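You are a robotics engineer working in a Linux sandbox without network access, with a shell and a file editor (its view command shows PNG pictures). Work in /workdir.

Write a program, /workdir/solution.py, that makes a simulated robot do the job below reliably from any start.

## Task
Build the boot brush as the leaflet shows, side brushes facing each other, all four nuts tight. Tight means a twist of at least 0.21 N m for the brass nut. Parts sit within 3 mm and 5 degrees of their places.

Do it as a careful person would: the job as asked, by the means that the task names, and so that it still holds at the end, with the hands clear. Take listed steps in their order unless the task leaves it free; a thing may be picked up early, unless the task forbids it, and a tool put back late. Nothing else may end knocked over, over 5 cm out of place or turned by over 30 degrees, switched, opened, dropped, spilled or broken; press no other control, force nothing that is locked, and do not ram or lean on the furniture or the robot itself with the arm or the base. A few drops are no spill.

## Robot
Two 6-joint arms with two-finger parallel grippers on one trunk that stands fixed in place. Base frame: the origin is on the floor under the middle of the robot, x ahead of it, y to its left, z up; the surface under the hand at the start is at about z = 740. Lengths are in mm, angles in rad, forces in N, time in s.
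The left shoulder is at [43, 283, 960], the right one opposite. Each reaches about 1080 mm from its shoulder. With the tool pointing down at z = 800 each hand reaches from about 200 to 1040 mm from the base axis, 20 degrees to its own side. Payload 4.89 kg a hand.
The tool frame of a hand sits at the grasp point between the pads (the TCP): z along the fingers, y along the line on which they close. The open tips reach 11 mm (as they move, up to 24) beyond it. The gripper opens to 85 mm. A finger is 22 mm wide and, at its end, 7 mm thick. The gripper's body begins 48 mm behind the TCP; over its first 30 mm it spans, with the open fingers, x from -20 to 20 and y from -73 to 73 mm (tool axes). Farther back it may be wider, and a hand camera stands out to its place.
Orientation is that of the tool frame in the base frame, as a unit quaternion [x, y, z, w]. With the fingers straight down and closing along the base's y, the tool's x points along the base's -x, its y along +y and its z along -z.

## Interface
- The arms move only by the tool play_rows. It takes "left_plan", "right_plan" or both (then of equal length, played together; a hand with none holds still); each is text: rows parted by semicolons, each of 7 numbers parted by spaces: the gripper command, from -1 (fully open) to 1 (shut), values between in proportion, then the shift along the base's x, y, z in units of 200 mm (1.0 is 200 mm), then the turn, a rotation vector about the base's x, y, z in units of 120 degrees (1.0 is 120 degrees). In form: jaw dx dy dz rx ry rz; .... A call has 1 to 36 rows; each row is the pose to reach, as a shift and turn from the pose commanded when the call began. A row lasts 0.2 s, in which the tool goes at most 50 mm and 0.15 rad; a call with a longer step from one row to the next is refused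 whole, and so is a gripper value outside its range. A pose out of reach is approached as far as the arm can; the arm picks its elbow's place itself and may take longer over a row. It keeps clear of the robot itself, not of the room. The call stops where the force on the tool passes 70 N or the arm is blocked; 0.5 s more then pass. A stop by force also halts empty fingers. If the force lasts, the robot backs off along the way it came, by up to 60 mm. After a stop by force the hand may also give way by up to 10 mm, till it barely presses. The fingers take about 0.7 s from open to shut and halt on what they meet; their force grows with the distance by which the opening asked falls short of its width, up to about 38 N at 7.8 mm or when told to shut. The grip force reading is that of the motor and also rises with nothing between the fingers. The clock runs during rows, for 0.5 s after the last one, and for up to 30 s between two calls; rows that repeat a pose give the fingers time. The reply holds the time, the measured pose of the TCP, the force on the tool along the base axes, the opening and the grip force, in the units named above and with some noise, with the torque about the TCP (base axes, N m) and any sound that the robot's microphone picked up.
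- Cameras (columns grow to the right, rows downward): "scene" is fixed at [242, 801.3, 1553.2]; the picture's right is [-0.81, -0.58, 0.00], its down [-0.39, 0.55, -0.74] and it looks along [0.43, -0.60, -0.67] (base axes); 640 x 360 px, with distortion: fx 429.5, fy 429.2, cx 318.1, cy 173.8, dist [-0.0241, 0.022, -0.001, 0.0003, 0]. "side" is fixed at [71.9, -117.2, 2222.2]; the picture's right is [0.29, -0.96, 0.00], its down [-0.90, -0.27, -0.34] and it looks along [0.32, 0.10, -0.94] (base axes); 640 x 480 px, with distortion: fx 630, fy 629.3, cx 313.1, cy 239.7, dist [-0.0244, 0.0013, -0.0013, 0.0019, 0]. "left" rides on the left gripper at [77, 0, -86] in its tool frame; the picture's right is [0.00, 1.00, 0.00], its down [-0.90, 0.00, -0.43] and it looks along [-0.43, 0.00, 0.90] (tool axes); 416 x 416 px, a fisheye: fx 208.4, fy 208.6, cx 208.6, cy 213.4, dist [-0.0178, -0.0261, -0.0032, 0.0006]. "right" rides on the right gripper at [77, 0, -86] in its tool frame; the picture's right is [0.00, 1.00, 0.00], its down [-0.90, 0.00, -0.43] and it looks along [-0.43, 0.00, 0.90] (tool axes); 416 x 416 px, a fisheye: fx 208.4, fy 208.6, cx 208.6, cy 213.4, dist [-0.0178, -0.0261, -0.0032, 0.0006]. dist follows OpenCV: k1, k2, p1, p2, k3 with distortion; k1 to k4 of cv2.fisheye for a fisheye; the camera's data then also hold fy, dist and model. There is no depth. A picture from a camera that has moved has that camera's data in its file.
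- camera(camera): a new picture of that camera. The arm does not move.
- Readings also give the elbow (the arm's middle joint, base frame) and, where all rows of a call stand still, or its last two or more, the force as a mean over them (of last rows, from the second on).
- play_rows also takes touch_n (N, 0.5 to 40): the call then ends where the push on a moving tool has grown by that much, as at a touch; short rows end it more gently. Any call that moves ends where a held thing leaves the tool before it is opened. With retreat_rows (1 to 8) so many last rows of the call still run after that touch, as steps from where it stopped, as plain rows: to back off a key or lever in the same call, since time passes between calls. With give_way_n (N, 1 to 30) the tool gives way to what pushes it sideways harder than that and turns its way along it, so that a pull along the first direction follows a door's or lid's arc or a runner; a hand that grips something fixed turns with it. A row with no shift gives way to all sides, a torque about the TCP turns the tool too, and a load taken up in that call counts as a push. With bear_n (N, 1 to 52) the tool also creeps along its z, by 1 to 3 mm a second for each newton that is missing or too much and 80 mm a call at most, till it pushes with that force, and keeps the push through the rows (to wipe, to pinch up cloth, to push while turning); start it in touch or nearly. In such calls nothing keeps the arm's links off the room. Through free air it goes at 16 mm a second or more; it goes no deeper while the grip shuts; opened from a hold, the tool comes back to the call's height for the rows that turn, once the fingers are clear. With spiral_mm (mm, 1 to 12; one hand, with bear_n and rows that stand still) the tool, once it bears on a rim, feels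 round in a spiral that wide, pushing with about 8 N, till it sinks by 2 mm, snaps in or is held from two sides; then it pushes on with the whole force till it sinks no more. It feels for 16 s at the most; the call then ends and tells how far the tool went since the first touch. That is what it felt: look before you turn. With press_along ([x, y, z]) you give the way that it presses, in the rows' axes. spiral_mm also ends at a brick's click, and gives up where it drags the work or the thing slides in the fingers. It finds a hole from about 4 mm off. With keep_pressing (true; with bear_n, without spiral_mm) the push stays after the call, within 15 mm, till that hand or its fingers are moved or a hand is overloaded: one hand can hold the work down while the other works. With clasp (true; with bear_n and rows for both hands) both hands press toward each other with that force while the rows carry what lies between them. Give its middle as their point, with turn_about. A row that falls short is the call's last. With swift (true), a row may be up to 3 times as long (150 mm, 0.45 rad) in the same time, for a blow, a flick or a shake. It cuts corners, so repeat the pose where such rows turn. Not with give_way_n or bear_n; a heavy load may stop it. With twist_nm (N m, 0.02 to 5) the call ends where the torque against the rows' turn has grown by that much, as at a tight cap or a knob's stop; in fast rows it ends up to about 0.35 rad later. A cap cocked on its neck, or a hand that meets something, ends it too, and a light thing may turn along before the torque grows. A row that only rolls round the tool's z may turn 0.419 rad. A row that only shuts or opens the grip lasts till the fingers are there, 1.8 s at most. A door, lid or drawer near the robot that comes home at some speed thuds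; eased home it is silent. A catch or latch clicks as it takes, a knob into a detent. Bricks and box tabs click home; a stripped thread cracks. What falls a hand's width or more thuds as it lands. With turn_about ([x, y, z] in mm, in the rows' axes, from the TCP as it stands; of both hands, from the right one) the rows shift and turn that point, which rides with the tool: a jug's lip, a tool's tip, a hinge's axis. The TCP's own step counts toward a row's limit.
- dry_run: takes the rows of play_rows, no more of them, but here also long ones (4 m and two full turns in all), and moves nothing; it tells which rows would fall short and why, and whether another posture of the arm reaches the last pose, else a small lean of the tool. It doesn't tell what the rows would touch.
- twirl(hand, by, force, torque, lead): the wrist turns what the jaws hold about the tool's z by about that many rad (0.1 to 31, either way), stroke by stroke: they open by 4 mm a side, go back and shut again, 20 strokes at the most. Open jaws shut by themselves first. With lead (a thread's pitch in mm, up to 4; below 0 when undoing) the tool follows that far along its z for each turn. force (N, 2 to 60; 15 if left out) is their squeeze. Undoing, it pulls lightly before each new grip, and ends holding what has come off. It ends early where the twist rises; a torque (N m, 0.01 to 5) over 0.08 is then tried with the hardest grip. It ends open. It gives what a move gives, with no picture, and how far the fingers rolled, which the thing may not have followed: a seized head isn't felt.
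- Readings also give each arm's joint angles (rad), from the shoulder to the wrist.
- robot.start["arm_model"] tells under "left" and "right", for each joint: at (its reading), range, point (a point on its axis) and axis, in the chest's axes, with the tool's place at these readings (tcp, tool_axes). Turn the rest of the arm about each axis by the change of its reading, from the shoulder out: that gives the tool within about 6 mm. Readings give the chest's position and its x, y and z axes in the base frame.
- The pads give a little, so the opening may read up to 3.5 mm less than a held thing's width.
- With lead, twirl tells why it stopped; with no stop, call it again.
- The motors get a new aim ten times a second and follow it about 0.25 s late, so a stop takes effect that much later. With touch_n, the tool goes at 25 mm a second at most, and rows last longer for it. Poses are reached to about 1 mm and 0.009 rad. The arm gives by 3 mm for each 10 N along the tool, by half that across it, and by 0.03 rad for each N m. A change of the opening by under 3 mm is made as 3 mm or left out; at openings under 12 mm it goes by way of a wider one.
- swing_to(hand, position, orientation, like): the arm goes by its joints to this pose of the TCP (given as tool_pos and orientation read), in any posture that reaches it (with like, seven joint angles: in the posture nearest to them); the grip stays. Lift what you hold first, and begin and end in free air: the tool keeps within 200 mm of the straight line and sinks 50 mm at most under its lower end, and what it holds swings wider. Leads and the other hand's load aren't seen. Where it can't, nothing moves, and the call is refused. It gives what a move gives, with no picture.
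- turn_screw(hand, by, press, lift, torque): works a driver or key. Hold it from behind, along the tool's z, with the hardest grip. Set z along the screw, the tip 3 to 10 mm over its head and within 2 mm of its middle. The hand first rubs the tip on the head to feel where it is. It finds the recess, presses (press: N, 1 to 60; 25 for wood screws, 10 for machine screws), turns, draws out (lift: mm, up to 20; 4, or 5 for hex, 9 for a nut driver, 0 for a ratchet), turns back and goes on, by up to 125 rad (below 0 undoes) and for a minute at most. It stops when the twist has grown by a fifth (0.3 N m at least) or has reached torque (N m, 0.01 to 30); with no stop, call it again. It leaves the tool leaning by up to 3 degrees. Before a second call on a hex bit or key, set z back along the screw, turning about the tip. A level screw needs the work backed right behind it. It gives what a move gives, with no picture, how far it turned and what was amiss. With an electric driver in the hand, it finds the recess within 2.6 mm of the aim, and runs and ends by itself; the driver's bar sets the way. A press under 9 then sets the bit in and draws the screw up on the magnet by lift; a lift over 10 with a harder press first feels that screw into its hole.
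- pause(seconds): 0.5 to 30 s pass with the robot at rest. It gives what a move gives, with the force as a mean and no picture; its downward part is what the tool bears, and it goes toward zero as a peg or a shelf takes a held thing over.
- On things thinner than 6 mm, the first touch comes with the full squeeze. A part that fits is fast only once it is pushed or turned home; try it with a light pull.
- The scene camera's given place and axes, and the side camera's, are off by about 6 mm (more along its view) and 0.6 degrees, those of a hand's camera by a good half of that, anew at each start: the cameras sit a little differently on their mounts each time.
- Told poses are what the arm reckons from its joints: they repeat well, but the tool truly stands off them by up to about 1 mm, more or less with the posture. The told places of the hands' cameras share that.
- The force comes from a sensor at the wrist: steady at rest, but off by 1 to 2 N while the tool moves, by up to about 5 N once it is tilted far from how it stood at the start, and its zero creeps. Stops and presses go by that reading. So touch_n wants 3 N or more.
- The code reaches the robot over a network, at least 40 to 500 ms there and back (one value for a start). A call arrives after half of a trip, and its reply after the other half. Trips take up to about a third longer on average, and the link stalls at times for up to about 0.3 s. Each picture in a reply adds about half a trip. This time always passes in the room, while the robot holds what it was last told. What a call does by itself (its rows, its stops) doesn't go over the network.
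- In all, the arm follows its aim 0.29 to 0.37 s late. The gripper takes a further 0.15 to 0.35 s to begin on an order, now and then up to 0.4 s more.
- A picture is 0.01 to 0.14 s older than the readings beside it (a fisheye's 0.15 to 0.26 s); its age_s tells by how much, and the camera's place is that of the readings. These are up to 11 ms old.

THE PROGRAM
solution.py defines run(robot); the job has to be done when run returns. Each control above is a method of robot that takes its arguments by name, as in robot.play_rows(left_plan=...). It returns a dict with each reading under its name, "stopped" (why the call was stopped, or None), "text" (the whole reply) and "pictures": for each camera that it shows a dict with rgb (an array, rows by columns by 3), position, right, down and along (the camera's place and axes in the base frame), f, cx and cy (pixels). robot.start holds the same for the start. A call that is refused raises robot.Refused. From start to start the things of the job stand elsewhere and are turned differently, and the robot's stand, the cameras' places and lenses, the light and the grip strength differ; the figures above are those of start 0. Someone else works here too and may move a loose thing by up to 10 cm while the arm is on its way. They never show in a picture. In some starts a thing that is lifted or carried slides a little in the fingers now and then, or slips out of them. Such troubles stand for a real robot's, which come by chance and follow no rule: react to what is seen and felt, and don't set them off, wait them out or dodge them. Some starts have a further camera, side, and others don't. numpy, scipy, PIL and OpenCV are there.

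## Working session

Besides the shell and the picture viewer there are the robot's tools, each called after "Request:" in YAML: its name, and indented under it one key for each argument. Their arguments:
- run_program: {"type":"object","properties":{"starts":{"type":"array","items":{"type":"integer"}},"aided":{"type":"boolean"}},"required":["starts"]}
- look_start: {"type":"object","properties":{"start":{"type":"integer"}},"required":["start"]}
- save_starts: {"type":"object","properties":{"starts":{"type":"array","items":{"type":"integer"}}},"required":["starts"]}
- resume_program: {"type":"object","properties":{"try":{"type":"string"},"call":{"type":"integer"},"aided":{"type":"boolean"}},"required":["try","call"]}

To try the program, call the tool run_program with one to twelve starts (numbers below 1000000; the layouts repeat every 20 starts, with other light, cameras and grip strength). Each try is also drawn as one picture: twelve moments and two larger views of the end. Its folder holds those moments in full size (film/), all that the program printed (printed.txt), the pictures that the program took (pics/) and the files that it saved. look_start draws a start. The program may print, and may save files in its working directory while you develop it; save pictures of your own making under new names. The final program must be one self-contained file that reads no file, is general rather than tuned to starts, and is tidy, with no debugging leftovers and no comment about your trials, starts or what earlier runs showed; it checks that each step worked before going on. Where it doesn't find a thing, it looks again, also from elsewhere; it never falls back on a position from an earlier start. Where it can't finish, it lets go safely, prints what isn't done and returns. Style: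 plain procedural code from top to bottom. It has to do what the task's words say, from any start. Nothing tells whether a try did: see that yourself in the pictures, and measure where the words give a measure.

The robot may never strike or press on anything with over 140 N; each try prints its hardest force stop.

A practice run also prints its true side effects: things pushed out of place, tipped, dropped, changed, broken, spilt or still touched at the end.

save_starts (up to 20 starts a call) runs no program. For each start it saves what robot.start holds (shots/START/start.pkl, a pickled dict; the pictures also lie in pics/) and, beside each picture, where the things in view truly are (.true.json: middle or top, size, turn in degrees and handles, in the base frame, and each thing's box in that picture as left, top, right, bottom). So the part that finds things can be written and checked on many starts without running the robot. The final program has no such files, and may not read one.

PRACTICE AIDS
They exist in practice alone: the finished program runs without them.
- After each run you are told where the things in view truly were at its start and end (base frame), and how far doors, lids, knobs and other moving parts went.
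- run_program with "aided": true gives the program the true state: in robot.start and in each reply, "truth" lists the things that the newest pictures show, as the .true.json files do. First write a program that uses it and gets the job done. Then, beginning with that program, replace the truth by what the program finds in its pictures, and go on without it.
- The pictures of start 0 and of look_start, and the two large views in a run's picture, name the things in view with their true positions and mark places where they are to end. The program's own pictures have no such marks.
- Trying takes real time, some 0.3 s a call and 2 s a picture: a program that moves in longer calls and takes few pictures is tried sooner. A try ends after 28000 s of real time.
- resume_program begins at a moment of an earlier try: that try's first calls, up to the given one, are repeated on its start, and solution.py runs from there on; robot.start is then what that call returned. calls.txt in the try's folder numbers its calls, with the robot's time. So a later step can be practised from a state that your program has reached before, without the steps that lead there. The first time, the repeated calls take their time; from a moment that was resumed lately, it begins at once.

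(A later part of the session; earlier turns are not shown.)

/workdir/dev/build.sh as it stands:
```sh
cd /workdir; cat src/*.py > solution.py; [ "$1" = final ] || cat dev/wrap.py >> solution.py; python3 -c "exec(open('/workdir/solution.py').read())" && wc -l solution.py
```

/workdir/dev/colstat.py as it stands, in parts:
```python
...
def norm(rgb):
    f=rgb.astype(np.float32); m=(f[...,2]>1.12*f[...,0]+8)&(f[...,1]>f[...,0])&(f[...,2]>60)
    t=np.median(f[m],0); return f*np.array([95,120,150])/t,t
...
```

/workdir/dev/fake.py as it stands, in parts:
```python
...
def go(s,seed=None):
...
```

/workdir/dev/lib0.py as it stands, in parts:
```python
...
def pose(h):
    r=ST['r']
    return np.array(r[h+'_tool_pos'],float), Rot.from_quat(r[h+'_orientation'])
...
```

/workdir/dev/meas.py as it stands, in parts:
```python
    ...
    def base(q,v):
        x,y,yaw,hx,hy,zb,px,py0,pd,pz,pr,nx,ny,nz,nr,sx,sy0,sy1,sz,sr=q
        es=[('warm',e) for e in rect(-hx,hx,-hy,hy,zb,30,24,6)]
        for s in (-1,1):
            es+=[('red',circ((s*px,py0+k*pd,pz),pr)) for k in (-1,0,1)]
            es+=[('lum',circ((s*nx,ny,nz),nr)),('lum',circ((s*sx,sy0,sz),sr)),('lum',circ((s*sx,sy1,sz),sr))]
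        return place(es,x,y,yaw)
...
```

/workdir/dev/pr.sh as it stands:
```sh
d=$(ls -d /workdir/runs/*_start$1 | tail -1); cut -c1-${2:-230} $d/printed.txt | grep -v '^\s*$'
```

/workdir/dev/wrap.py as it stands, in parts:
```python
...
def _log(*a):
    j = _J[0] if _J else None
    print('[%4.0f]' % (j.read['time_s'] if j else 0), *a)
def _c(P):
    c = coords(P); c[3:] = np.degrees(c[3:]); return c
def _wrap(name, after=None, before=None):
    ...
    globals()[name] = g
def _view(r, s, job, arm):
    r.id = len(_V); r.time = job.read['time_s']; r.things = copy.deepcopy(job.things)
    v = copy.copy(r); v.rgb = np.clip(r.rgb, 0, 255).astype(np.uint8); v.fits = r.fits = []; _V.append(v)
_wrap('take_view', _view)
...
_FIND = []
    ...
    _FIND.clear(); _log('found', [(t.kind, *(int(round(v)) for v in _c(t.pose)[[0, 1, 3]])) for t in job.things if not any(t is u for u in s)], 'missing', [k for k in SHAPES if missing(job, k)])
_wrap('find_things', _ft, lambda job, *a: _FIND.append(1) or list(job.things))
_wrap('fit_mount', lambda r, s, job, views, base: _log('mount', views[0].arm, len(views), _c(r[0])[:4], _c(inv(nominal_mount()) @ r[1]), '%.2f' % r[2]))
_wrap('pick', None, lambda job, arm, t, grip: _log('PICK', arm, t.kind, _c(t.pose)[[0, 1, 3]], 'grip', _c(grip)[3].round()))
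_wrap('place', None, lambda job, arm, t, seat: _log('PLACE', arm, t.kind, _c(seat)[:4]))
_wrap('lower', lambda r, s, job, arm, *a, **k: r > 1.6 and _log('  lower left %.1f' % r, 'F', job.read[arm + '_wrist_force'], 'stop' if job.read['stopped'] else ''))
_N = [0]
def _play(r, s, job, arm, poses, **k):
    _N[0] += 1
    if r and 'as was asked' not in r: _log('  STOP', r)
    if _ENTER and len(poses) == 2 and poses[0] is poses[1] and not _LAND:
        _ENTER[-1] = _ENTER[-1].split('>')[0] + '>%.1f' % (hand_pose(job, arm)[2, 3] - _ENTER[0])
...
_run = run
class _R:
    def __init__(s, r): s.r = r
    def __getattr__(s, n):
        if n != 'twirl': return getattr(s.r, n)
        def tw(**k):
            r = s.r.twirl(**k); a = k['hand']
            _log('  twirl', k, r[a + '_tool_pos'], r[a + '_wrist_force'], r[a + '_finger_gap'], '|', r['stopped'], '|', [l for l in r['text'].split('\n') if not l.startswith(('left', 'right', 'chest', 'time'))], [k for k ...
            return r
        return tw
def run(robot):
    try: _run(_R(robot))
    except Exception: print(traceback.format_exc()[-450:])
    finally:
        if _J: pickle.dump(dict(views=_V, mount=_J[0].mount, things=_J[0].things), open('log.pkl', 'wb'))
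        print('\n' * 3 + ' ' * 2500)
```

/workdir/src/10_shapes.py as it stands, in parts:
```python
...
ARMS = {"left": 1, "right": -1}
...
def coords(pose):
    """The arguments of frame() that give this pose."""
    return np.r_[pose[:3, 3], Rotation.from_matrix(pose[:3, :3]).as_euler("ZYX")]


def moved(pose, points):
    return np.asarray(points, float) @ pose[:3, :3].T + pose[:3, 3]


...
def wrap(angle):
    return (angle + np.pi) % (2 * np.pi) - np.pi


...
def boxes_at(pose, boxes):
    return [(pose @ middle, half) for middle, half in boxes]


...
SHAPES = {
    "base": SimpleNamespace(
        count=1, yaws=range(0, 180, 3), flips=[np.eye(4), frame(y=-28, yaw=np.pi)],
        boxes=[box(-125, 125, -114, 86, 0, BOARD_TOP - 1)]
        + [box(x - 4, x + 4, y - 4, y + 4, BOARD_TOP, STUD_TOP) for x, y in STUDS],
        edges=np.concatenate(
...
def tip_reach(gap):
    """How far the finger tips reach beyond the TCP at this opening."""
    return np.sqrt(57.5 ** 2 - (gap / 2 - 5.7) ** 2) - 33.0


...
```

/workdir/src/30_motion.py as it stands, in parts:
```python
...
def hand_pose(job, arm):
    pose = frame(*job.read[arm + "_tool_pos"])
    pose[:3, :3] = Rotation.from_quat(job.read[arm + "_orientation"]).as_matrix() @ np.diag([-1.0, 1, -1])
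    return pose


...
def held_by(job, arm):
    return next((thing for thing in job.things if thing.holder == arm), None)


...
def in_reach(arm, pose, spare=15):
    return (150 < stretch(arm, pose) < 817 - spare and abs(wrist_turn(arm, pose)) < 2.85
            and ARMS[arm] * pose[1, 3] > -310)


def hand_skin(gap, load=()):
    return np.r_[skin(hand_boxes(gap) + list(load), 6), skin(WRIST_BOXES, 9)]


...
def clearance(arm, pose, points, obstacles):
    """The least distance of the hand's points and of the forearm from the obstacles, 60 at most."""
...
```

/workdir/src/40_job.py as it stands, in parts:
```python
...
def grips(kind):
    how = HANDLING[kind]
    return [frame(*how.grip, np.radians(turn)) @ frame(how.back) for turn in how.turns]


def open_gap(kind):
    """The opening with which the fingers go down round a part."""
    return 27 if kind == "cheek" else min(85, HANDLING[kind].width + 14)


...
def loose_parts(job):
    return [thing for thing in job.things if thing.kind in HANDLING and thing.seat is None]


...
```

View /workdir/dev/m.png

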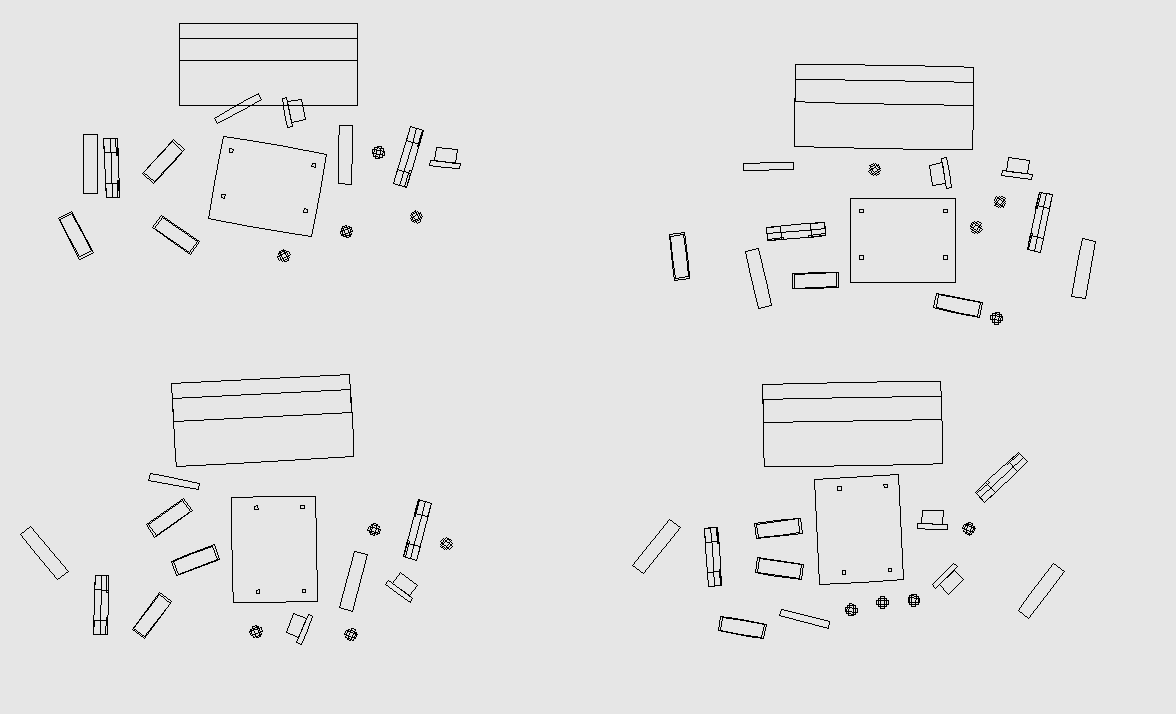

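```bash
cd /workdir && cat > dev/t_b2.py <<'E'
exec(open('/workdir/dev/fake.py').read().rsplit('if __na'+'me__',1)[0])
def rearrange(job,kind):
    for t in loose_parts(job):
        if t.kind==kind:
            for a in ARMS:
                for g in grips(kind):
                    pts=hand_skin(open_gap(kind))
                    print(kind,coords(t.pose)[[0,1,3]],a,in_reach(a,t.pose@g),[(o.kind,round(c)) for o in job.things if o is not t for c in [clearance(a,t.pose@g,pts,boxes_at(o.pose,SHAPES[o.kind].boxes))] if c<20])
    raise SystemExit
go(int(sys.argv[1]))
E
python3 dev/t_b2.py 17; python3 dev/t_b2.py 19; python3 - <<'E'
exec(open('/workdir/src/10_shapes.py').read())
for g in (85,50,30,0): print(g,tip_reach(g))
E
```

```text
side brush [ 688.8 -153.8    0.2] left True [('base', 11), ('cheek', 0)]
side brush [ 688.8 -153.8    0.2] left True [('base', 11), ('cheek', 0)]
side brush [ 688.8 -153.8    0.2] right True [('base', 11), ('cheek', 0)]
side brush [ 688.8 -153.8    0.2] right True [('base', 11), ('cheek', 0)]
heel bar [803.  285.    1.4] left True [('leaflet', 3)]
heel bar [803.  285.    1.4] left True [('leaflet', 3)]
heel bar [803.  285.    1.4] right False [('leaflet', 3)]
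heel bar [803.  285.    1.4] right False [('leaflet', 3)]
85 11.181557238286658
50 21.164194815394424
30 23.74292907490765
0 24.216780755299403
```

```bash
cd /workdir && python3 - <<'E'
p='dev/wrap.py'; s=open(p).read()
s=s.replace('''    v = copy.copy(r); v.rgb''','''    r.truth = _T[0] if _T else None
    if r.truth and held_by(job, arm): _log('  true', _true_held(job, arm))
    v = copy.copy(r); v.rgb''')
s=s.replace('''def _view(r, s''','''_T = []
_NM = {'boot brush base': 'base', 'wooden cheek': 'cheek', 'brass nut': 'nut', 'boot brush leaflet': 'leaflet'}
_CE = {'sole brush': (0, 0, 20), 'heel bar': (0, 0, 16.6), 'cheek': (0, 0, 52.5), 'side brush': (0, 16, 29.5), 'top rail': (0, 0, 4), 'nut': (0, 0, 7)}
def _true_held(job, arm):
    t = held_by(job, arm); H = hand_pose(job, arm); c = moved(H @ t.pose, _CE[t.kind])
    L = [u for u in _T[0] if _NM.get(u['name'], u['name']) == t.kind]
    if not L: return 'unseen'
    u = min(L, key=lambda u: norm(c - u['centre']))
    return '%s tilt %s' % (((np.array(u['centre']) - c) @ H[:3, :3]).round(1), u['tilt'])
def _view(r, s''')
s=s.replace('''_wrap('find_things', _ft, lambda job, *a: _FIND.append(1) or list(job.things))''','''_wrap('find_things', _ft, lambda job, *a: _FIND.append(1) or list(job.things))
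_wrap('find_base', lambda r, s, job, *a: (_FIND.clear(), _log('base', r, _c(job.base.pose)[:4])), lambda job, *a: _FIND.append(1))
_wrap('set_down', lambda r, s, job, arm: _log('SET DOWN', s.kind, _c(s.pose)[:4]), lambda job, arm: held_by(job, arm))
_wrap('take_stock', None, lambda job: _log('STOCK'))
_wrap('fit_nut', None, lambda job, arm, t, seat: _log('PLACE', arm, t.kind, _c(seat)[:4]))''')
s=s.replace("if r and 'as was asked' not in r: _log('  STOP', r)","pass")
a=s.index('class _R:'); b=s.index('def run(robot):')
s=s[:a]+'''class _R:
    def __init__(s, r): s.r = r; s.n = 0
    def __getattr__(s, n):
        f = getattr(s.r, n)
        if n in ('start', 'Refused'): return f
        def g(**k):
            r = f(**k); s.n += 1
            if 'truth' in r: _T[:] = [r['truth']]
            if r.get('stopped') and 'as was asked' not in r['stopped'] and n != 'twirl': _log('  STOP call', s.n, r['stopped'], r['left_tool_pos'], r['right_tool_pos'])
            extra = {q: r[q] for q in r if not q.startswith(('left', 'right', 'chest', 'time', 'truth', 'text', 'pictures', 'stopped'))}
            if n == 'twirl':
                a = k['hand']; _log('  twirl', r[a + '_tool_pos'][2], r[a + '_wrist_force'], r[a + '_finger_gap'], '|', r['stopped'], '|', extra)
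            elif extra: _log('  extra call', s.n, extra)
            return r
        return g
'''+s[b:]
open(p,'w').write(s)
E
sh dev/build.sh
```

```text
1234 solution.py
```

Request:
run_program:
  starts: [1,2,3,4,5,6,7,9]
  aided: true

```text
start 1: the program ran to its end; ended at 1444 s after 1013 calls; force stops 0; side effects: none; picture: runs/015_start1/film.png
truly, at the start (base frame, mm): boot brush base middle [575.0, -68.0, 817.0], turned -88.0 degrees; sole brush middle [469.0, 107.0, 760.0], turned 179.0 degrees; sole brush middle [590.0, 160.0, 760.0], turned -77.0 degrees; sole brush middle [491.0, 262.0, 760.0], turned -64.0 degrees; heel bar middle [647.0, 393.0, 757.0], turned -167.0 degrees; wooden cheek middle [498.0, -456.0, 792.0], turned 111.0 degrees; side brush middle [635.0, -402.0, 769.0], turned 7.0 degrees; top rail middle [772.0, -514.0, 744.0], turned 52.0 degrees; wooden cheek middle [793.0, 147.0, 792.0], turned -9.0 degrees; side brush middle [737.0, -145.0, 769.0], turned 31.0 degrees; top rail middle [663.0, 283.0, 744.0], turned -62.0 degrees; brass nut middle [566.0, -259.0, 747.0], turned 3.0 degrees; brass nut middle [751.0, -341.0, 747.0], turned 137.0 degrees; brass nut middle [483.0, -315.0, 747.0], turned -63.0 degrees; brass nut middle [751.0, -284.0, 747.0], turned -13.0 degrees; boot brush leaflet middle [962.0, -44.0, 873.0], turned -86.0 degrees
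truly, at the end (base frame, mm): boot brush base middle [575.0, -68.0, 817.0], turned -88.0 degrees; sole brush middle [589.0, -67.0, 784.0], turned 92.0 degrees; sole brush middle [641.0, -66.0, 784.0], turned -88.0 degrees; sole brush middle [537.0, -69.0, 784.0], turned -88.0 degrees; heel bar middle [492.0, -71.0, 781.0], turned 92.0 degrees; wooden cheek middle [585.0, 33.0, 816.0], turned 92.0 degrees; side brush middle [586.0, 11.0, 838.0], turned 92.0 degrees; top rail middle [769.0, -518.0, 744.0], turned 51.0 degrees; wooden cheek middle [593.0, -167.0, 816.0], turned -88.0 degrees; side brush middle [592.0, -145.0, 838.0], turned -88.0 degrees; top rail middle [663.0, 283.0, 744.0], turned -62.0 degrees; brass nut middle [566.0, -259.0, 747.0], turned 3.0 degrees; brass nut middle [751.0, -341.0, 747.0], turned 137.0 degrees; brass nut middle [483.0, -315.0, 747.0], turned -63.0 degrees; brass nut middle [751.0, -284.0, 747.0], turned -13.0 degrees

start 2: the program ran to its end; ended at 1844 s after 623 calls; force stops 0; side effects: none; picture: runs/015_start2/film.png
truly, at the start (base frame, mm): boot brush base middle [475.0, 80.0, 817.0], turned -90.0 degrees; sole brush middle [299.0, 30.0, 760.0], turned 66.0 degrees; sole brush middle [435.0, 323.0, 760.0], turned -75.0 degrees; sole brush middle [531.0, 278.0, 760.0], turned 101.0 degrees; heel bar middle [346.0, 301.0, 757.0], turned 84.0 degrees; wooden cheek middle [474.0, -111.0, 792.0], turned -62.0 degrees; side brush middle [351.0, -222.0, 769.0], turned -84.0 degrees; top rail middle [404.0, -315.0, 744.0], turned 106.0 degrees; wooden cheek middle [562.0, 437.0, 792.0], turned 95.0 degrees; side brush middle [673.0, -255.0, 769.0], turned -35.0 degrees; top rail middle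 [635.0, 562.0, 744.0], turned 77.0 degrees; brass nut middle [311.0, -67.0, 747.0], turned -22.0 degrees; brass nut middle [627.0, -138.0, 747.0], turned -95.0 degrees; brass nut middle [487.0, -230.0, 747.0], turned -22.0 degrees; brass nut middle [284.0, -133.0, 747.0], turned 19.0 degrees; boot brush leaflet middle [806.0, 52.0, 873.0], turned -87.0 degrees
truly, at the end (base frame, mm): boot brush base middle [475.0, 80.0, 817.0], turned -90.0 degrees; sole brush middle [489.0, 80.0, 784.0], turned 90.0 degrees; sole brush middle [437.0, 80.0, 784.0], turned 90.0 degrees; sole brush middle [541.0, 79.0, 784.0], turned 90.0 degrees; heel bar middle [392.0, 81.0, 781.0], turned -90.0 degrees; wooden cheek middle [489.0, -20.0, 816.0], turned -90.0 degrees; side brush middle [489.0, 1.0, 838.0], turned -90.0 degrees; top rail middle [489.0, -20.0, 873.0], turned 90.0 degrees; wooden cheek middle [490.0, 180.0, 816.0], turned 90.0 degrees; side brush middle [490.0, 159.0, 838.0], turned 90.0 degrees; top rail middle [490.0, 180.0, 873.0], turned 90.0 degrees; brass nut middle [434.0, 180.0, 884.0], turned 162.0 degrees; brass nut middle [544.0, 180.0, 887.0], turned 34.0 degrees; brass nut middle [544.0, -20.0, 886.0], turned -10.0 degrees; brass nut middle [434.0, -20.0, 884.0], turned -150.0 degrees

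start 3: the program ran to its end; ended at 1100 s after 786 calls; force stops 0; side effects: boot side is still touched; picture: runs/015_start3/film.png
truly, at the start (base frame, mm): boot brush base middle [579.0, 67.0, 817.0], turned 78.0 degrees; sole brush middle [393.0, 234.0, 760.0], turned 82.0 degrees; sole brush middle [418.0, 402.0, 760.0], turned 51.0 degrees; sole brush middle [617.0, 323.0, 760.0], turned 55.0 degrees; heel bar middle [733.0, 448.0, 757.0], turned 13.0 degrees; wooden cheek middle [744.0, -222.0, 792.0], turned -82.0 degrees; side brush middle [539.0, -148.0, 769.0], turned -45.0 degrees; top rail middle [511.0, -390.0, 744.0], turned -126.0 degrees; wooden cheek middle [537.0, 629.0, 792.0], turned -63.0 degrees; side brush middle [652.0, -132.0, 769.0], turned -14.0 degrees; top rail middle [540.0, 458.0, 744.0], turned -41.0 degrees; brass nut middle [412.0, -23.0, 747.0], turned 89.0 degrees; brass nut middle [375.0, -126.0, 747.0], turned 5.0 degrees; brass nut middle [389.0, -195.0, 747.0], turned 48.0 degrees; brass nut middle [515.0, -233.0, 747.0], turned -129.0 degrees; boot brush leaflet middle [844.0, 129.0, 873.0], turned -86.0 degrees
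truly, at the end (base frame, mm): boot brush base middle [579.0, 67.0, 817.0], turned 78.0 degrees; sole brush middle [565.0, 71.0, 784.0], turned 78.0 degrees; sole brush middle [515.0, 81.0, 784.0], turned -102.0 degrees; sole brush middle [616.0, 59.0, 784.0], turned -102.0 degrees; heel bar middle [660.0, 50.0, 781.0], turned -102.0 degrees; wooden cheek middle [586.0, 168.0, 816.0], turned 78.0 degrees; side brush middle [548.0, -6.0, 838.0], turned -101.0 degrees; top rail middle [511.0, -390.0, 744.0], turned -126.0 degrees; wooden cheek middle [544.0, -27.0, 816.0], turned -101.0 degrees; side brush middle [465.0, -521.0, 1020.0], turned 0.0 degrees; top rail middle [540.0, 458.0, 744.0], turned -41.0 degrees; brass nut middle [412.0, -23.0, 747.0], turned 89.0 degrees; brass nut middle [375.0, -126.0, 747.0], turned 5.0 degrees; brass nut middle [389.0, -195.0, 747.0], turned 48.0 degrees; brass nut middle [515.0, -233.0, 747.0], turned -129.0 degrees

start 4: the program ran to its end; ended at 908 s after 565 calls; force stops 0; side effects: boot side is still touched; picture: runs/015_start4/film.png
truly, at the start (base frame, mm): boot brush base middle [485.0, -58.0, 817.0], turned -90.0 degrees; sole brush middle [307.0, 169.0, 760.0], turned -51.0 degrees; sole brush middle [602.0, 248.0, 760.0], turned -176.0 degrees; sole brush middle [437.0, 357.0, 760.0], turned 114.0 degrees; heel bar middle [578.0, 144.0, 757.0], turned 73.0 degrees; wooden cheek middle [608.0, -395.0, 792.0], turned -73.0 degrees; side brush middle [415.0, -259.0, 769.0], turned 116.0 degrees; top rail middle [566.0, -509.0, 744.0], turned -99.0 degrees; wooden cheek middle [414.0, 175.0, 792.0], turned -4.0 degrees; side brush middle [521.0, -275.0, 769.0], turned 100.0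 degrees; top rail middle [543.0, 525.0, 744.0], turned -164.0 degrees; brass nut middle [632.0, -24.0, 747.0], turned -136.0 degrees; brass nut middle [444.0, -379.0, 747.0], turned 122.0 degrees; brass nut middle [663.0, -237.0, 747.0], turned 131.0 degrees; brass nut middle [623.0, -84.0, 747.0], turned 49.0 degrees; boot brush leaflet middle [820.0, -7.0, 873.0], turned -90.0 degrees
truly, at the end (base frame, mm): boot brush base middle [485.0, -58.0, 817.0], turned -90.0 degrees; sole brush middle [499.0, -58.0, 784.0], turned -90.0 degrees; sole brush middle [552.0, -57.0, 784.0], turned 90.0 degrees; sole brush middle [448.0, -57.0, 784.0], turned 90.0 degrees; heel bar middle [402.0, -57.0, 781.0], turned 90.0 degrees; wooden cheek middle [499.0, -157.0, 816.0], turned -90.0 degrees; side brush middle [499.0, 21.0, 838.0], turned 90.0 degrees; top rail middle [566.0, -509.0, 744.0], turned -99.0 degrees; wooden cheek middle [499.0, 43.0, 816.0], turned 90.0 degrees; side brush middle [462.0, 519.0, 1023.0], turned 0.0 degrees; top rail middle [543.0, 525.0, 744.0], turned -164.0 degrees; brass nut middle [632.0, -24.0, 747.0], turned -136.0 degrees; brass nut middle [444.0, -379.0, 747.0], turned 122.0 degrees; brass nut middle [663.0, -237.0, 747.0], turned 131.0 degrees; brass nut middle [623.0, -84.0, 747.0], turned 49.0 degrees

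start 5: the program ran to its end; ended at 893 s after 527 calls; force stops 0; side effects: none; picture: runs/015_start5/film.png
truly, at the start (base frame, mm): boot brush base middle [575.0, 80.0, 817.0], turned -90.0 degrees; sole brush middle [556.0, 335.0, 760.0], turned -90.0 degrees; sole brush middle [407.0, 171.0, 760.0], turned -53.0 degrees; sole brush middle [429.0, 300.0, 760.0], turned -107.0 degrees; heel bar middle [560.0, 452.0, 757.0], turned 168.0 degrees; wooden cheek middle [564.0, -190.0, 792.0], turned -173.0 degrees; side brush middle [734.0, 169.0, 769.0], turned 15.0 degrees; top rail middle [452.0, -178.0, 744.0], turned -148.0 degrees; wooden cheek middle [626.0, 562.0, 792.0], turned 59.0 degrees; side brush middle [467.0, -331.0, 769.0], turned -39.0 degrees; top rail middle [670.0, 332.0, 744.0], turned -48.0 degrees; brass nut middle [425.0, -69.0, 747.0], turned 152.0 degrees; brass nut middle [607.0, -373.0, 747.0], turned -5.0 degrees; brass nut middle [685.0, -195.0, 747.0], turned -102.0 degrees; brass nut middle [667.0, -328.0, 747.0], turned 65.0 degrees; boot brush leaflet middle [915.0, 50.0, 873.0], turned -89.0 degrees
truly, at the end (base frame, mm): boot brush base middle [575.0, 80.0, 817.0], turned -90.0 degrees; sole brush middle [641.0, 80.0, 784.0], turned 90.0 degrees; sole brush middle [589.0, 80.0, 784.0], turned -90.0 degrees; sole brush middle [537.0, 80.0, 784.0], turned 90.0 degrees; heel bar middle [492.0, 81.0, 781.0], turned 90.0 degrees; wooden cheek middle [589.0, -20.0, 816.0], turned -90.0 degrees; side brush middle [734.0, 169.0, 769.0], turned 15.0 degrees; top rail middle [452.0, -178.0, 744.0], turned -148.0 degrees; wooden cheek middle [590.0, 181.0, 816.0], turned 90.0 degrees; side brush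 middle [549.0, -222.0, 769.0], turned 13.0 degrees; top rail middle [670.0, 332.0, 744.0], turned -48.0 degrees; brass nut middle [425.0, -69.0, 747.0], turned 152.0 degrees; brass nut middle [607.0, -373.0, 747.0], turned -5.0 degrees; brass nut middle [685.0, -195.0, 747.0], turned -102.0 degrees; brass nut middle [667.0, -328.0, 747.0], turned 65.0 degrees

start 6: the program ran to its end; ended at 1730 s after 608 calls; force stops 0; side effects: none; picture: runs/015_start6/film.png
truly, at the start (base frame, mm): boot brush base middle [470.0, 105.0, 817.0], turned -89.0 degrees; sole brush middle [296.0, 178.0, 760.0], turned -148.0 degrees; sole brush middle [462.0, 364.0, 760.0], turned 120.0 degrees; sole brush middle [355.0, 317.0, 760.0], turned -121.0 degrees; heel bar middle [717.0, 404.0, 757.0], turned -57.0 degrees; wooden cheek middle [624.0, -276.0, 792.0], turned 27.0 degrees; side brush middle [587.0, -86.0, 769.0], turned -53.0 degrees; top rail middle [478.0, -393.0, 744.0], turned -79.0 degrees; wooden cheek middle [536.0, 517.0, 792.0], turned -28.0 degrees; side brush middle [397.0, -187.0, 769.0], turned -144.0 degrees; top rail middle [654.0, 241.0, 744.0], turned 17.0 degrees; brass nut middle [498.0, -290.0, 747.0], turned 143.0 degrees; brass nut middle [505.0, -182.0, 747.0], turned -53.0 degrees; brass nut middle [397.0, -103.0, 747.0], turned 94.0 degrees; brass nut middle [655.0, -2.0, 747.0], turned 116.0 degrees; boot brush leaflet middle [814.0, 94.0, 873.0], turned -92.0 degrees
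truly, at the end (base frame, mm): boot brush base middle [470.0, 105.0, 817.0], turned -89.0 degrees; sole brush middle [483.0, 106.0, 784.0], turned -89.0 degrees; sole brush middle [535.0, 106.0, 784.0], turned 91.0 degrees; sole brush middle [432.0, 105.0, 784.0], turned 91.0 degrees; heel bar middle [387.0, 104.0, 781.0], turned -89.0 degrees; wooden cheek middle [482.0, 206.0, 816.0], turned 91.0 degrees; side brush middle [483.0, 184.0, 838.0], turned 91.0 degrees; top rail middle [486.0, 6.0, 873.0], turned -89.0 degrees; wooden cheek middle [485.0, 6.0, 816.0], turned -89.0 degrees; side brush middle [485.0, 28.0, 838.0], turned -89.0 degrees; top rail middle [482.0, 205.0, 873.0], turned 91.0 degrees; brass nut middle [540.0, 6.0, 884.0], turned 12.0 degrees; brass nut middle [537.0, 206.0, 884.0], turned -177.0 degrees; brass nut middle [430.0, 5.0, 886.0], turned 140.0 degrees; brass nut middle [427.0, 205.0, 884.0], turned -54.0 degrees

start 7: the program ran to its end; ended at 1615 s after 569 calls; force stops 0; side effects: none; picture: runs/015_start7/film.png
truly, at the start (base frame, mm): boot brush base middle [525.0, -70.0, 817.0], turned -90.0 degrees; sole brush middle [683.0, 305.0, 760.0], turned 76.0 degrees; sole brush middle [494.0, 127.0, 760.0], turned -131.0 degrees; sole brush middle [604.0, 146.0, 760.0], turned -67.0 degrees; heel bar middle [732.0, 186.0, 757.0], turned 11.0 degrees; wooden cheek middle [610.0, -371.0, 792.0], turned 84.0 degrees; side brush middle [676.0, -287.0, 769.0], turned -67.0 degrees; top rail middle [662.0, -519.0, 744.0], turned -164.0 degrees; wooden cheek middle [359.0, 117.0, 792.0], turned -163.0 degrees; side brush middle [499.0, -560.0, 769.0], turned 119.0 degrees; top rail middle [558.0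, 415.0, 744.0], turned -53.0 degrees; brass nut middle [444.0, -234.0, 747.0], turned -67.0 degrees; brass nut middle [360.0, -348.0, 747.0], turned 173.0 degrees; brass nut middle [662.0, -86.0, 747.0], turned 114.0 degrees; brass nut middle [482.0, -398.0, 747.0], turned 93.0 degrees; boot brush leaflet middle [872.0, -112.0, 873.0], turned -92.0 degrees
truly, at the end (base frame, mm): boot brush base middle [525.0, -70.0, 817.0], turned -90.0 degrees; sole brush middle [591.0, -69.0, 784.0], turned -90.0 degrees; sole brush middle [538.0, -70.0, 784.0], turned -90.0 degrees; sole brush middle [487.0, -71.0, 784.0], turned -90.0 degrees; heel bar middle [442.0, -70.0, 781.0], turned -90.0 degrees; wooden cheek middle [539.0, 31.0, 816.0], turned 90.0 degrees; side brush middle [539.0, 9.0, 838.0], turned 90.0 degrees; top rail middle [539.0, -170.0, 873.0], turned -90.0 degrees; wooden cheek middle [538.0, -169.0, 816.0], turned -90.0 degrees; side brush middle [539.0, -148.0, 838.0], turned -90.0 degrees; top rail middle [539.0, 30.0, 873.0], turned -90.0 degrees; brass nut middle [484.0, 30.0, 884.0], turned 106.0 degrees; brass nut middle [594.0, -170.0, 884.0], turned 15.0 degrees; brass nut middle [594.0, 30.0, 884.0], turned -29.0 degrees; brass nut middle [484.0, -170.0, 884.0], turned -69.0 degrees

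start 9: the program ran to its end; ended at 1574 s after 572 calls; force stops 0; side effects: none; picture: runs/015_start9/film.png
truly, at the start (base frame, mm): boot brush base middle [575.0, 30.0, 817.0], turned -90.0 degrees; sole brush middle [501.0, 403.0, 760.0], turned 179.0 degrees; sole brush middle [719.0, 522.0, 760.0], turned 14.0 degrees; sole brush middle [594.0, 263.0, 760.0], turned -74.0 degrees; heel bar middle [732.0, 251.0, 757.0], turned -121.0 degrees; wooden cheek middle [655.0, -250.0, 792.0], turned 83.0 degrees; side brush middle [651.0, -178.0, 769.0], turned 85.0 degrees; top rail middle [464.0, -213.0, 744.0], turned -145.0 degrees; wooden cheek middle [663.0, 393.0, 792.0], turned 104.0 degrees; side brush middle [515.0, -411.0, 769.0], turned 158.0 degrees; top rail middle [452.0, 237.0, 744.0], turned 140.0 degrees; brass nut middle [722.0, 2.0, 747.0], turned 143.0 degrees; brass nut middle [739.0, -111.0, 747.0], turned 33.0 degrees; brass nut middle [592.0, -313.0, 747.0], turned -112.0 degrees; brass nut middle [390.0, -7.0, 747.0], turned 41.0 degrees; boot brush leaflet middle [899.0, -59.0, 873.0], turned -97.0 degrees
truly, at the end (base frame, mm): boot brush base middle [575.0, 30.0, 817.0], turned -90.0 degrees; sole brush middle [537.0, 29.0, 784.0], turned 90.0 degrees; sole brush middle [588.0, 30.0, 784.0], turned -90.0 degrees; sole brush middle [641.0, 29.0, 784.0], turned -90.0 degrees; heel bar middle [492.0, 30.0, 781.0], turned 90.0 degrees; wooden cheek middle [588.0, -70.0, 816.0], turned -90.0 degrees; side brush middle [589.0, 108.0, 838.0], turned 90.0 degrees; top rail middle [590.0, 130.0, 873.0], turned -90.0 degrees; wooden cheek middle [589.0, 129.0, 816.0], turned 90.0 degrees; side brush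 middle [588.0, -49.0, 838.0], turned -90.0 degrees; top rail middle [589.0, -69.0, 873.0], turned 90.0 degrees; brass nut middle [644.0, 130.0, 884.0], turned -53.0 degrees; brass nut middle [534.0, -70.0, 884.0], turned -162.0 degrees; brass nut middle [644.0, -70.0, 884.0], turned 102.0 degrees; brass nut middle [534.0, 130.0, 884.0], turned -148.0 degrees
```

```bash
cd /workdir; for s in 1 2 3 4 5 6 7 9; do echo "== $s"; sh dev/pr.sh $s 200 | grep -vE '^\[ *[0-9]+\] (  fit|  held|  true|PICK|PLACE|mount|  twirl|  press left -?[01]\.|  probes 1 |base True|found \[\] missing \[\])' | cut -c1-170 | head -24; done
```

```text
== 1
[   0] STOCK
[   8]   extra call 5 {'taken': ''}
[  11]   extra call 7 {'taken': ''}
[  14]   extra call 9 {'taken': ''}
[  16]   extra call 11 {'taken': ''}
[  19]   extra call 13 {'taken': ''}
[  22]   extra call 15 {'taken': ''}
[  25]   extra call 18 {'taken': ''}
[  28]   extra call 20 {'taken': ''}
[  31]   extra call 22 {'taken': ''}
[  34]   extra call 24 {'taken': ''}
[  36]   extra call 26 {'taken': ''}
[  39]   extra call 28 {'taken': ''}
[  39] found [('top rail', 657, 282, 28), ('top rail', 766, -515, 142), ('nut', 562, -260, 0), ('sole brush', 584, 158, 103), ('nut', 746, -285, 0), ('nut', 479, -316, 0)
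[  59]   extra call 31 {'taken': ''}
[  63]   extra call 33 {'taken': ''}
[  68]   extra call 35 {'taken': ''}
[  70]   extra call 37 {'taken': ''}
[  74]   extra call 39 {'taken': ''}
[  79]   extra call 41 {'taken': ''}
[  92]   extra call 46 {'taken': ''}
[  96]   extra call 48 {'taken': ''}
[ 101]   extra call 50 {'taken': ''}
[ 103]   extra call 52 {'taken': ''}
== 2
[   0] STOCK
[   9]   extra call 5 {'taken': ''}
[  13]   extra call 7 {'taken': ''}
[  16]   extra call 9 {'taken': ''}
[  20]   extra call 11 {'taken': ''}
[  24]   extra call 13 {'taken': ''}
[  27]   extra call 15 {'taken': ''}
[  33]   extra call 18 {'taken': ''}
[  36]   extra call 20 {'taken': ''}
[  40]   extra call 22 {'taken': ''}
[  44]   extra call 24 {'taken': ''}
[  48]   extra call 26 {'taken': ''}
[  52]   extra call 28 {'taken': ''}
[  52] found [('side brush', 691, -262, 57), ('side brush', 358, -238, 5), ('nut', 631, -137, 0), ('top rail', 408, -313, 17), ('sole brush', 528, 269, 101), ('nut', 490,
[  72]   extra call 30 {'taken': ''}
[  77]   extra call 32 {'taken': ''}
[  82]   extra call 34 {'taken': ''}
[  85]   extra call 36 {'taken': ''}
[  91]   extra call 38 {'taken': ''}
[  96]   extra call 40 {'taken': ''}
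[ 113]   extra call 45 {'taken': ''}
[ 118]   extra call 47 {'taken': ''}
[ 123]   extra call 49 {'taken': ''}
[ 127]   extra call 51 {'taken': ''}
== 3
[   0] STOCK
[   8]   extra call 5 {'taken': ''}
[  10]   extra call 7 {'taken': ''}
[  13]   extra call 9 {'taken': ''}
[  16]   extra call 11 {'taken': ''}
[  18]   extra call 13 {'taken': ''}
[  21]   extra call 15 {'taken': ''}
[  24]   extra call 18 {'taken': ''}
[  27]   extra call 20 {'taken': ''}
[  30]   extra call 22 {'taken': ''}
[  32]   extra call 24 {'taken': ''}
[  35]   extra call 26 {'taken': ''}
[  38]   extra call 28 {'taken': ''}
[  38] found [('top rail', 511, -390, 143), ('nut', 515, -233, 0), ('side brush', 551, -158, 45), ('sole brush', 389, 231, 82), ('top rail', 535, 455, 49), ('sole brush',
[  56]   extra call 30 {'taken': ''}
[  60]   extra call 32 {'taken': ''}
[  64]   extra call 34 {'taken': ''}
[  67]   extra call 36 {'taken': ''}
[  71]   extra call 38 {'taken': ''}
[  75]   extra call 40 {'taken': ''}
[  89]   extra call 45 {'taken': ''}
[  93]   extra call 47 {'taken': ''}
[  97]   extra call 49 {'taken': ''}
[  99]   extra call 51 {'taken': ''}
== 4
[   0] STOCK
[   6]   extra call 3 {'taken': ''}
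[   9]   extra call 5 {'taken': ''}
[  12]   extra call 7 {'taken': ''}
[  14]   extra call 9 {'taken': ''}
[  17]   extra call 11 {'taken': ''}
[  20]   extra call 13 {'taken': ''}
[  24]   extra call 16 {'taken': ''}
[  27]   extra call 18 {'taken': ''}
[  30]   extra call 20 {'taken': ''}
[  32]   extra call 22 {'taken': ''}
[  35]   extra call 24 {'taken': ''}
[  38]   extra call 26 {'taken': ''}
[  38] found [('top rail', 572, -510, 171), ('nut', 669, -238, 0), ('nut', 450, -380, 0), ('side brush', 525, -261, -170), ('sole brush', 440, 360, 114), ('side brush', 4
[  57]   extra call 28 {'taken': ''}
[  61]   extra call 30 {'taken': ''}
[  66]   extra call 32 {'taken': ''}
[  68]   extra call 34 {'taken': ''}
[  73]   extra call 36 {'taken': ''}
[  77]   extra call 38 {'taken': ''}
[  91]   extra call 43 {'taken': ''}
[  95]   extra call 45 {'taken': ''}
[ 100]   extra call 47 {'taken': ''}
[ 102]   extra call 49 {'taken': ''}
== 5
[   0] STOCK
[   8]   extra call 4 {'taken': ''}
[  11]   extra call 6 {'taken': ''}
[  14]   extra call 8 {'taken': ''}
[  17]   extra call 10 {'taken': ''}
[  20]   extra call 12 {'taken': ''}
[  23]   extra call 14 {'taken': ''}
[  27]   extra call 17 {'taken': ''}
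[  30]   extra call 19 {'taken': ''}
[  33]   extra call 21 {'taken': ''}
[  36]   extra call 23 {'taken': ''}
[  39]   extra call 25 {'taken': ''}
[  42]   extra call 27 {'taken': ''}
[  42] found [('top rail', 670, 332, 42), ('top rail', 454, -180, 122), ('side brush', 749, 173, 105), ('nut', 687, -196, 0), ('nut', 669, -330, 0), ('nut', 609, -375, 0)
[  61]   extra call 29 {'taken': ''}
[  65]   extra call 31 {'taken': ''}
[  70]   extra call 33 {'taken': ''}
[  72]   extra call 35 {'taken': ''}
[  77]   extra call 37 {'taken': ''}
[  82]   extra call 39 {'taken': ''}
[  96]   extra call 44 {'taken': ''}
[ 100]   extra call 46 {'taken': ''}
[ 105]   extra call 48 {'taken': ''}
[ 108]   extra call 50 {'taken': ''}
== 6
[   0] STOCK
[   8]   extra call 4 {'taken': ''}
[  11]   extra call 6 {'taken': ''}
[  14]   extra call 8 {'taken': ''}
[  17]   extra call 10 {'taken': ''}
[  21]   extra call 12 {'taken': ''}
[  24]   extra call 14 {'taken': ''}
[  28]   extra call 17 {'taken': ''}
[  32]   extra call 19 {'taken': ''}
[  35]   extra call 21 {'taken': ''}
[  38]   extra call 23 {'taken': ''}
[  41]   extra call 25 {'taken': ''}
[  44]   extra call 27 {'taken': ''}
[  44] found [('heel bar', 711, 401, 123), ('sole brush', 456, 361, 120), ('top rail', 648, 237, 107), ('sole brush', 348, 314, 59), ('cheek', 531, 514, 62), ('side brush
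[  64]   extra call 29 {'taken': ''}
[  68]   extra call 31 {'taken': ''}
[  73]   extra call 33 {'taken': ''}
[  76]   extra call 35 {'taken': ''}
[  81]   extra call 37 {'taken': ''}
[  86]   extra call 39 {'taken': ''}
[ 101]   extra call 44 {'taken': ''}
[ 105]   extra call 46 {'taken': ''}
[ 110]   extra call 48 {'taken': ''}
[ 113]   extra call 50 {'taken': ''}
== 7
[   0] STOCK
[   7]   extra call 4 {'taken': ''}
[  10]   extra call 6 {'taken': ''}
[  13]   extra call 8 {'taken': ''}
[  16]   extra call 10 {'taken': ''}
[  19]   extra call 12 {'taken': ''}
[  22]   extra call 14 {'taken': ''}
[  26]   extra call 17 {'taken': ''}
[  29]   extra call 19 {'taken': ''}
[  32]   extra call 21 {'taken': ''}
[  35]   extra call 23 {'taken': ''}
[  38]   extra call 25 {'taken': ''}
[  41]   extra call 27 {'taken': ''}
[  41] found [('top rail', 659, -516, 106), ('nut', 441, -230, 0), ('side brush', 488, -542, -151), ('nut', 478, -394, 0), ('top rail', 555, 415, 37), ('nut', 357, -344, 
[  61]   extra call 30 {'taken': ''}
[  65]   extra call 32 {'taken': ''}
[  70]   extra call 34 {'taken': ''}
[  72]   extra call 36 {'taken': ''}
[  77]   extra call 38 {'taken': ''}
[  82]   extra call 40 {'taken': ''}
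[  96]   extra call 45 {'taken': ''}
[ 100]   extra call 47 {'taken': ''}
[ 104]   extra call 49 {'taken': ''}
[ 107]   extra call 51 {'taken': ''}
== 9
[   0] STOCK
[   7]   extra call 4 {'taken': ''}
[  10]   extra call 6 {'taken': ''}
[  13]   extra call 8 {'taken': ''}
[  15]   extra call 10 {'taken': ''}
[  18]   extra call 12 {'taken': ''}
[  21]   extra call 14 {'taken': ''}
[  25]   extra call 17 {'taken': ''}
[  28]   extra call 19 {'taken': ''}
[  31]   extra call 21 {'taken': ''}
[  34]   extra call 23 {'taken': ''}
[  37]   extra call 25 {'taken': ''}
[  40]   extra call 27 {'taken': ''}
[  40] found [('top rail', 446, 232, 50), ('heel bar', 726, 248, 59), ('sole brush', 494, 399, -1), ('sole brush', 588, 260, 105), ('sole brush', 713, 518, 13), ('cheek',
[  59]   extra call 29 {'taken': ''}
[  63]   extra call 31 {'taken': ''}
[  68]   extra call 33 {'taken': ''}
[  70]   extra call 35 {'taken': ''}
[  75]   extra call 37 {'taken': ''}
[  79]   extra call 39 {'taken': ''}
[  94]   extra call 44 {'taken': ''}
[  98]   extra call 46 {'taken': ''}
[ 102]   extra call 48 {'taken': ''}
[ 105]   extra call 50 {'taken': ''}
```

```bash
cd /workdir && sed -i "s/'pictures', 'stopped'))}/'pictures', 'stopped', 'taken'))}/" dev/wrap.py && cat > dev/su.sh <<'E'
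# usage: su.sh width maxlines starts...
w=$1; n=$2; shift; shift
for s in "$@"; do echo "== $s"; sh /workdir/dev/pr.sh $s 2000 | grep -vE "^\[ *[0-9]+\] (  fit|  held|  true|PICK|PLACE|mount|  twirl|  press left -?[01]\.|  probes 1 |base True|found .* missing \[\]|  extra call [0-9]+ \{'taken)" | sed 's/found .* missing/missing/' | cut -c1-$w | head -$n; done
E
sh dev/su.sh 150 22 1 2 3 4 5 6 7 9
```

```text
== 1
[   0] STOCK
[ 196]   lower left 3.1 F [-0.4, 3.4, 6.3] 
[ 198]   press left 2.0
the sole brush did not go all the way down
[ 198] STOCK
[ 249]   lower left 15.7 F [0.1, -0.5, -0.2] stop
[ 252] SET DOWN sole brush [ 505.    300.    740.   -178.33]
[ 461]   lower left 6.1 F [0.4, -0.3, -2.2] stop
[ 464]   press left 5.1
the cheek did not go all the way down
[ 464] STOCK
[ 516]   lower left 11.4 F [0.4, -0.1, -2.4] stop
[ 519] SET DOWN cheek [ 505.    175.    740.   -136.95]
[ 645]   lower left 6.6 F [0.2, 0.5, -0.7] stop
[ 648]   press left 5.5
the cheek did not go all the way down
[ 648] STOCK
[ 700]   lower left 11.6 F [0.9, 1.1, -1.9] stop
[ 703] SET DOWN cheek [505.   175.   740.   -13.75]
[1307]   probes 37 (-0.3 -0.2 0.4 n10)>1.0 (-0.2 -0.5 -0.3 n10)>0.7 .. (-0.1 -0.2 -2.8 n7)>0.7 (0.3 -0.2 2.9 n4)>1.0
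the side brush did not go on
[1307] STOCK
== 2
[   0] STOCK
[  52] missing ['heel bar']
[ 401]   probes 2 (-0.3 -0.1 -0.0 n1)>-0.8 (0.8 0.0 -0.0 n4)>-5.2
the cheek is not where it was
[ 607] STOCK
[ 678]   lower left 6.2 F [0.3, -0.1, 0.9] stop
[ 682] SET DOWN side brush [ 405.   -150.    740.     42.67]
== 3
[   0] STOCK
[ 145]   probes 0
the right hand did not get through: out of reach
[ 145] STOCK
the right hand did not get through: out of reach
[ 149] STOCK
[ 172]   STOP call 98 stopped in row 7 (right hand): the held thing left the tool; the commanded pose is now the measured one [479.1, 520.0, 1054.8] [
[ 172]   extra call 98 {'heard': 'thud'}
the sole brush slipped out of the right hand
[ 174] STOCK
[ 254]   lower left 3.0 F [-1.0, -1.6, 6.2] 
[ 255]   press left 2.2
the sole brush did not go all the way down
[ 255] STOCK
[ 308]   lower left 12.4 F [-0.7, -0.3, 1.1] stop
[ 311] SET DOWN sole brush [405.   225.   740.    51.38]
[1094]   probes 37 (-0.1 0.4 -0.1 n4)>0.2 (0.2 0.5 -0.1 n7)>0.9 .. (-0.6 0.3 -3.1 n10)>1.1 (-0.2 0.1 2.8 n5)>1.0
the side brush did not go on
== 4
[   0] STOCK
[ 424]   lower left 32.6 F [-0.1, 0.4, -2.0] stop
[ 438]   press left 8.9
the cheek did not go all the way down
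[ 438] STOCK
[ 492]   lower left 5.9 F [0.0, 1.3, -1.0] stop
[ 495] SET DOWN cheek [580.   200.   740.   170.66]
the cheek is not where it was
[ 574] STOCK
[ 627]   lower left 6.3 F [1.4, 2.3, 1.5] stop
[ 630] SET DOWN side brush [580.   200.   740.   -99.31]
the cheek is not where it was
[ 655] STOCK
[ 708]   lower left 6.5 F [1.4, 1.9, 1.5] stop
[ 711] SET DOWN side brush [580.  200.  740.  -99.3]
the cheek is not where it was
[ 806] STOCK
[ 860]   lower left 6.0 F [0.2, -0.3, 1.4] stop
[ 863] SET DOWN side brush [580.   200.   740.   130.53]
the cheek is not where it was
== 5
[   0] STOCK
[ 368]   probes 4 (-0.1 0.3 -0.1 n7)>-0.9 (-0.5 -0.2 -0.1 n4)>-1.1 (0.0 -0.8 -0.1 n7)>-1.1 (0.4 -0.4 -0.1 n3)>-6.3
the cheek is not where it was
[ 548] STOCK
[ 603]   lower left 6.3 F [-0.7, -0.1, 1.1] stop
[ 606] SET DOWN side brush [ 580.   -150.    740.    104.32]
the cheek is not where it was
[ 634] STOCK
[ 689]   lower left 6.3 F [0.1, -0.4, 1.4] stop
[ 693] SET DOWN side brush [ 580.   -150.    740.    104.33]
the cheek is not where it was
[ 721] STOCK
[ 776]   lower left 5.9 F [0.2, -0.2, 1.2] stop
[ 780] SET DOWN side brush [ 580.   -150.    740.    104.32]
the cheek is not where it was
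[ 808] STOCK
[ 864]   lower left 5.9 F [0.1, -0.4, 0.8] stop
[ 867] SET DOWN side brush [ 580.   -150.    740.    104.32]
the fingers did not close on the side brush
== 6
[   0] STOCK
[  44] missing ['sole brush']
[ 682]   STOP call 377 stopped in row 5 (right hand): the held thing left the tool; the commanded pose is now the measured one [479.5, 519.6, 1055.3] 
the top rail slipped out of the right hand
[ 684] STOCK
== 7
[   0] STOCK
[1345]   lower left 26.8 F [-0.9, -1.1, 1.7] stop
the fingers met something on their way down to the nut
[1345] STOCK
== 9
[   0] STOCK
[ 320]   probes 2 (0.0 0.0 -0.2 n2)>-0.9 (0.3 0.0 -0.2 n6)>-6.0
```

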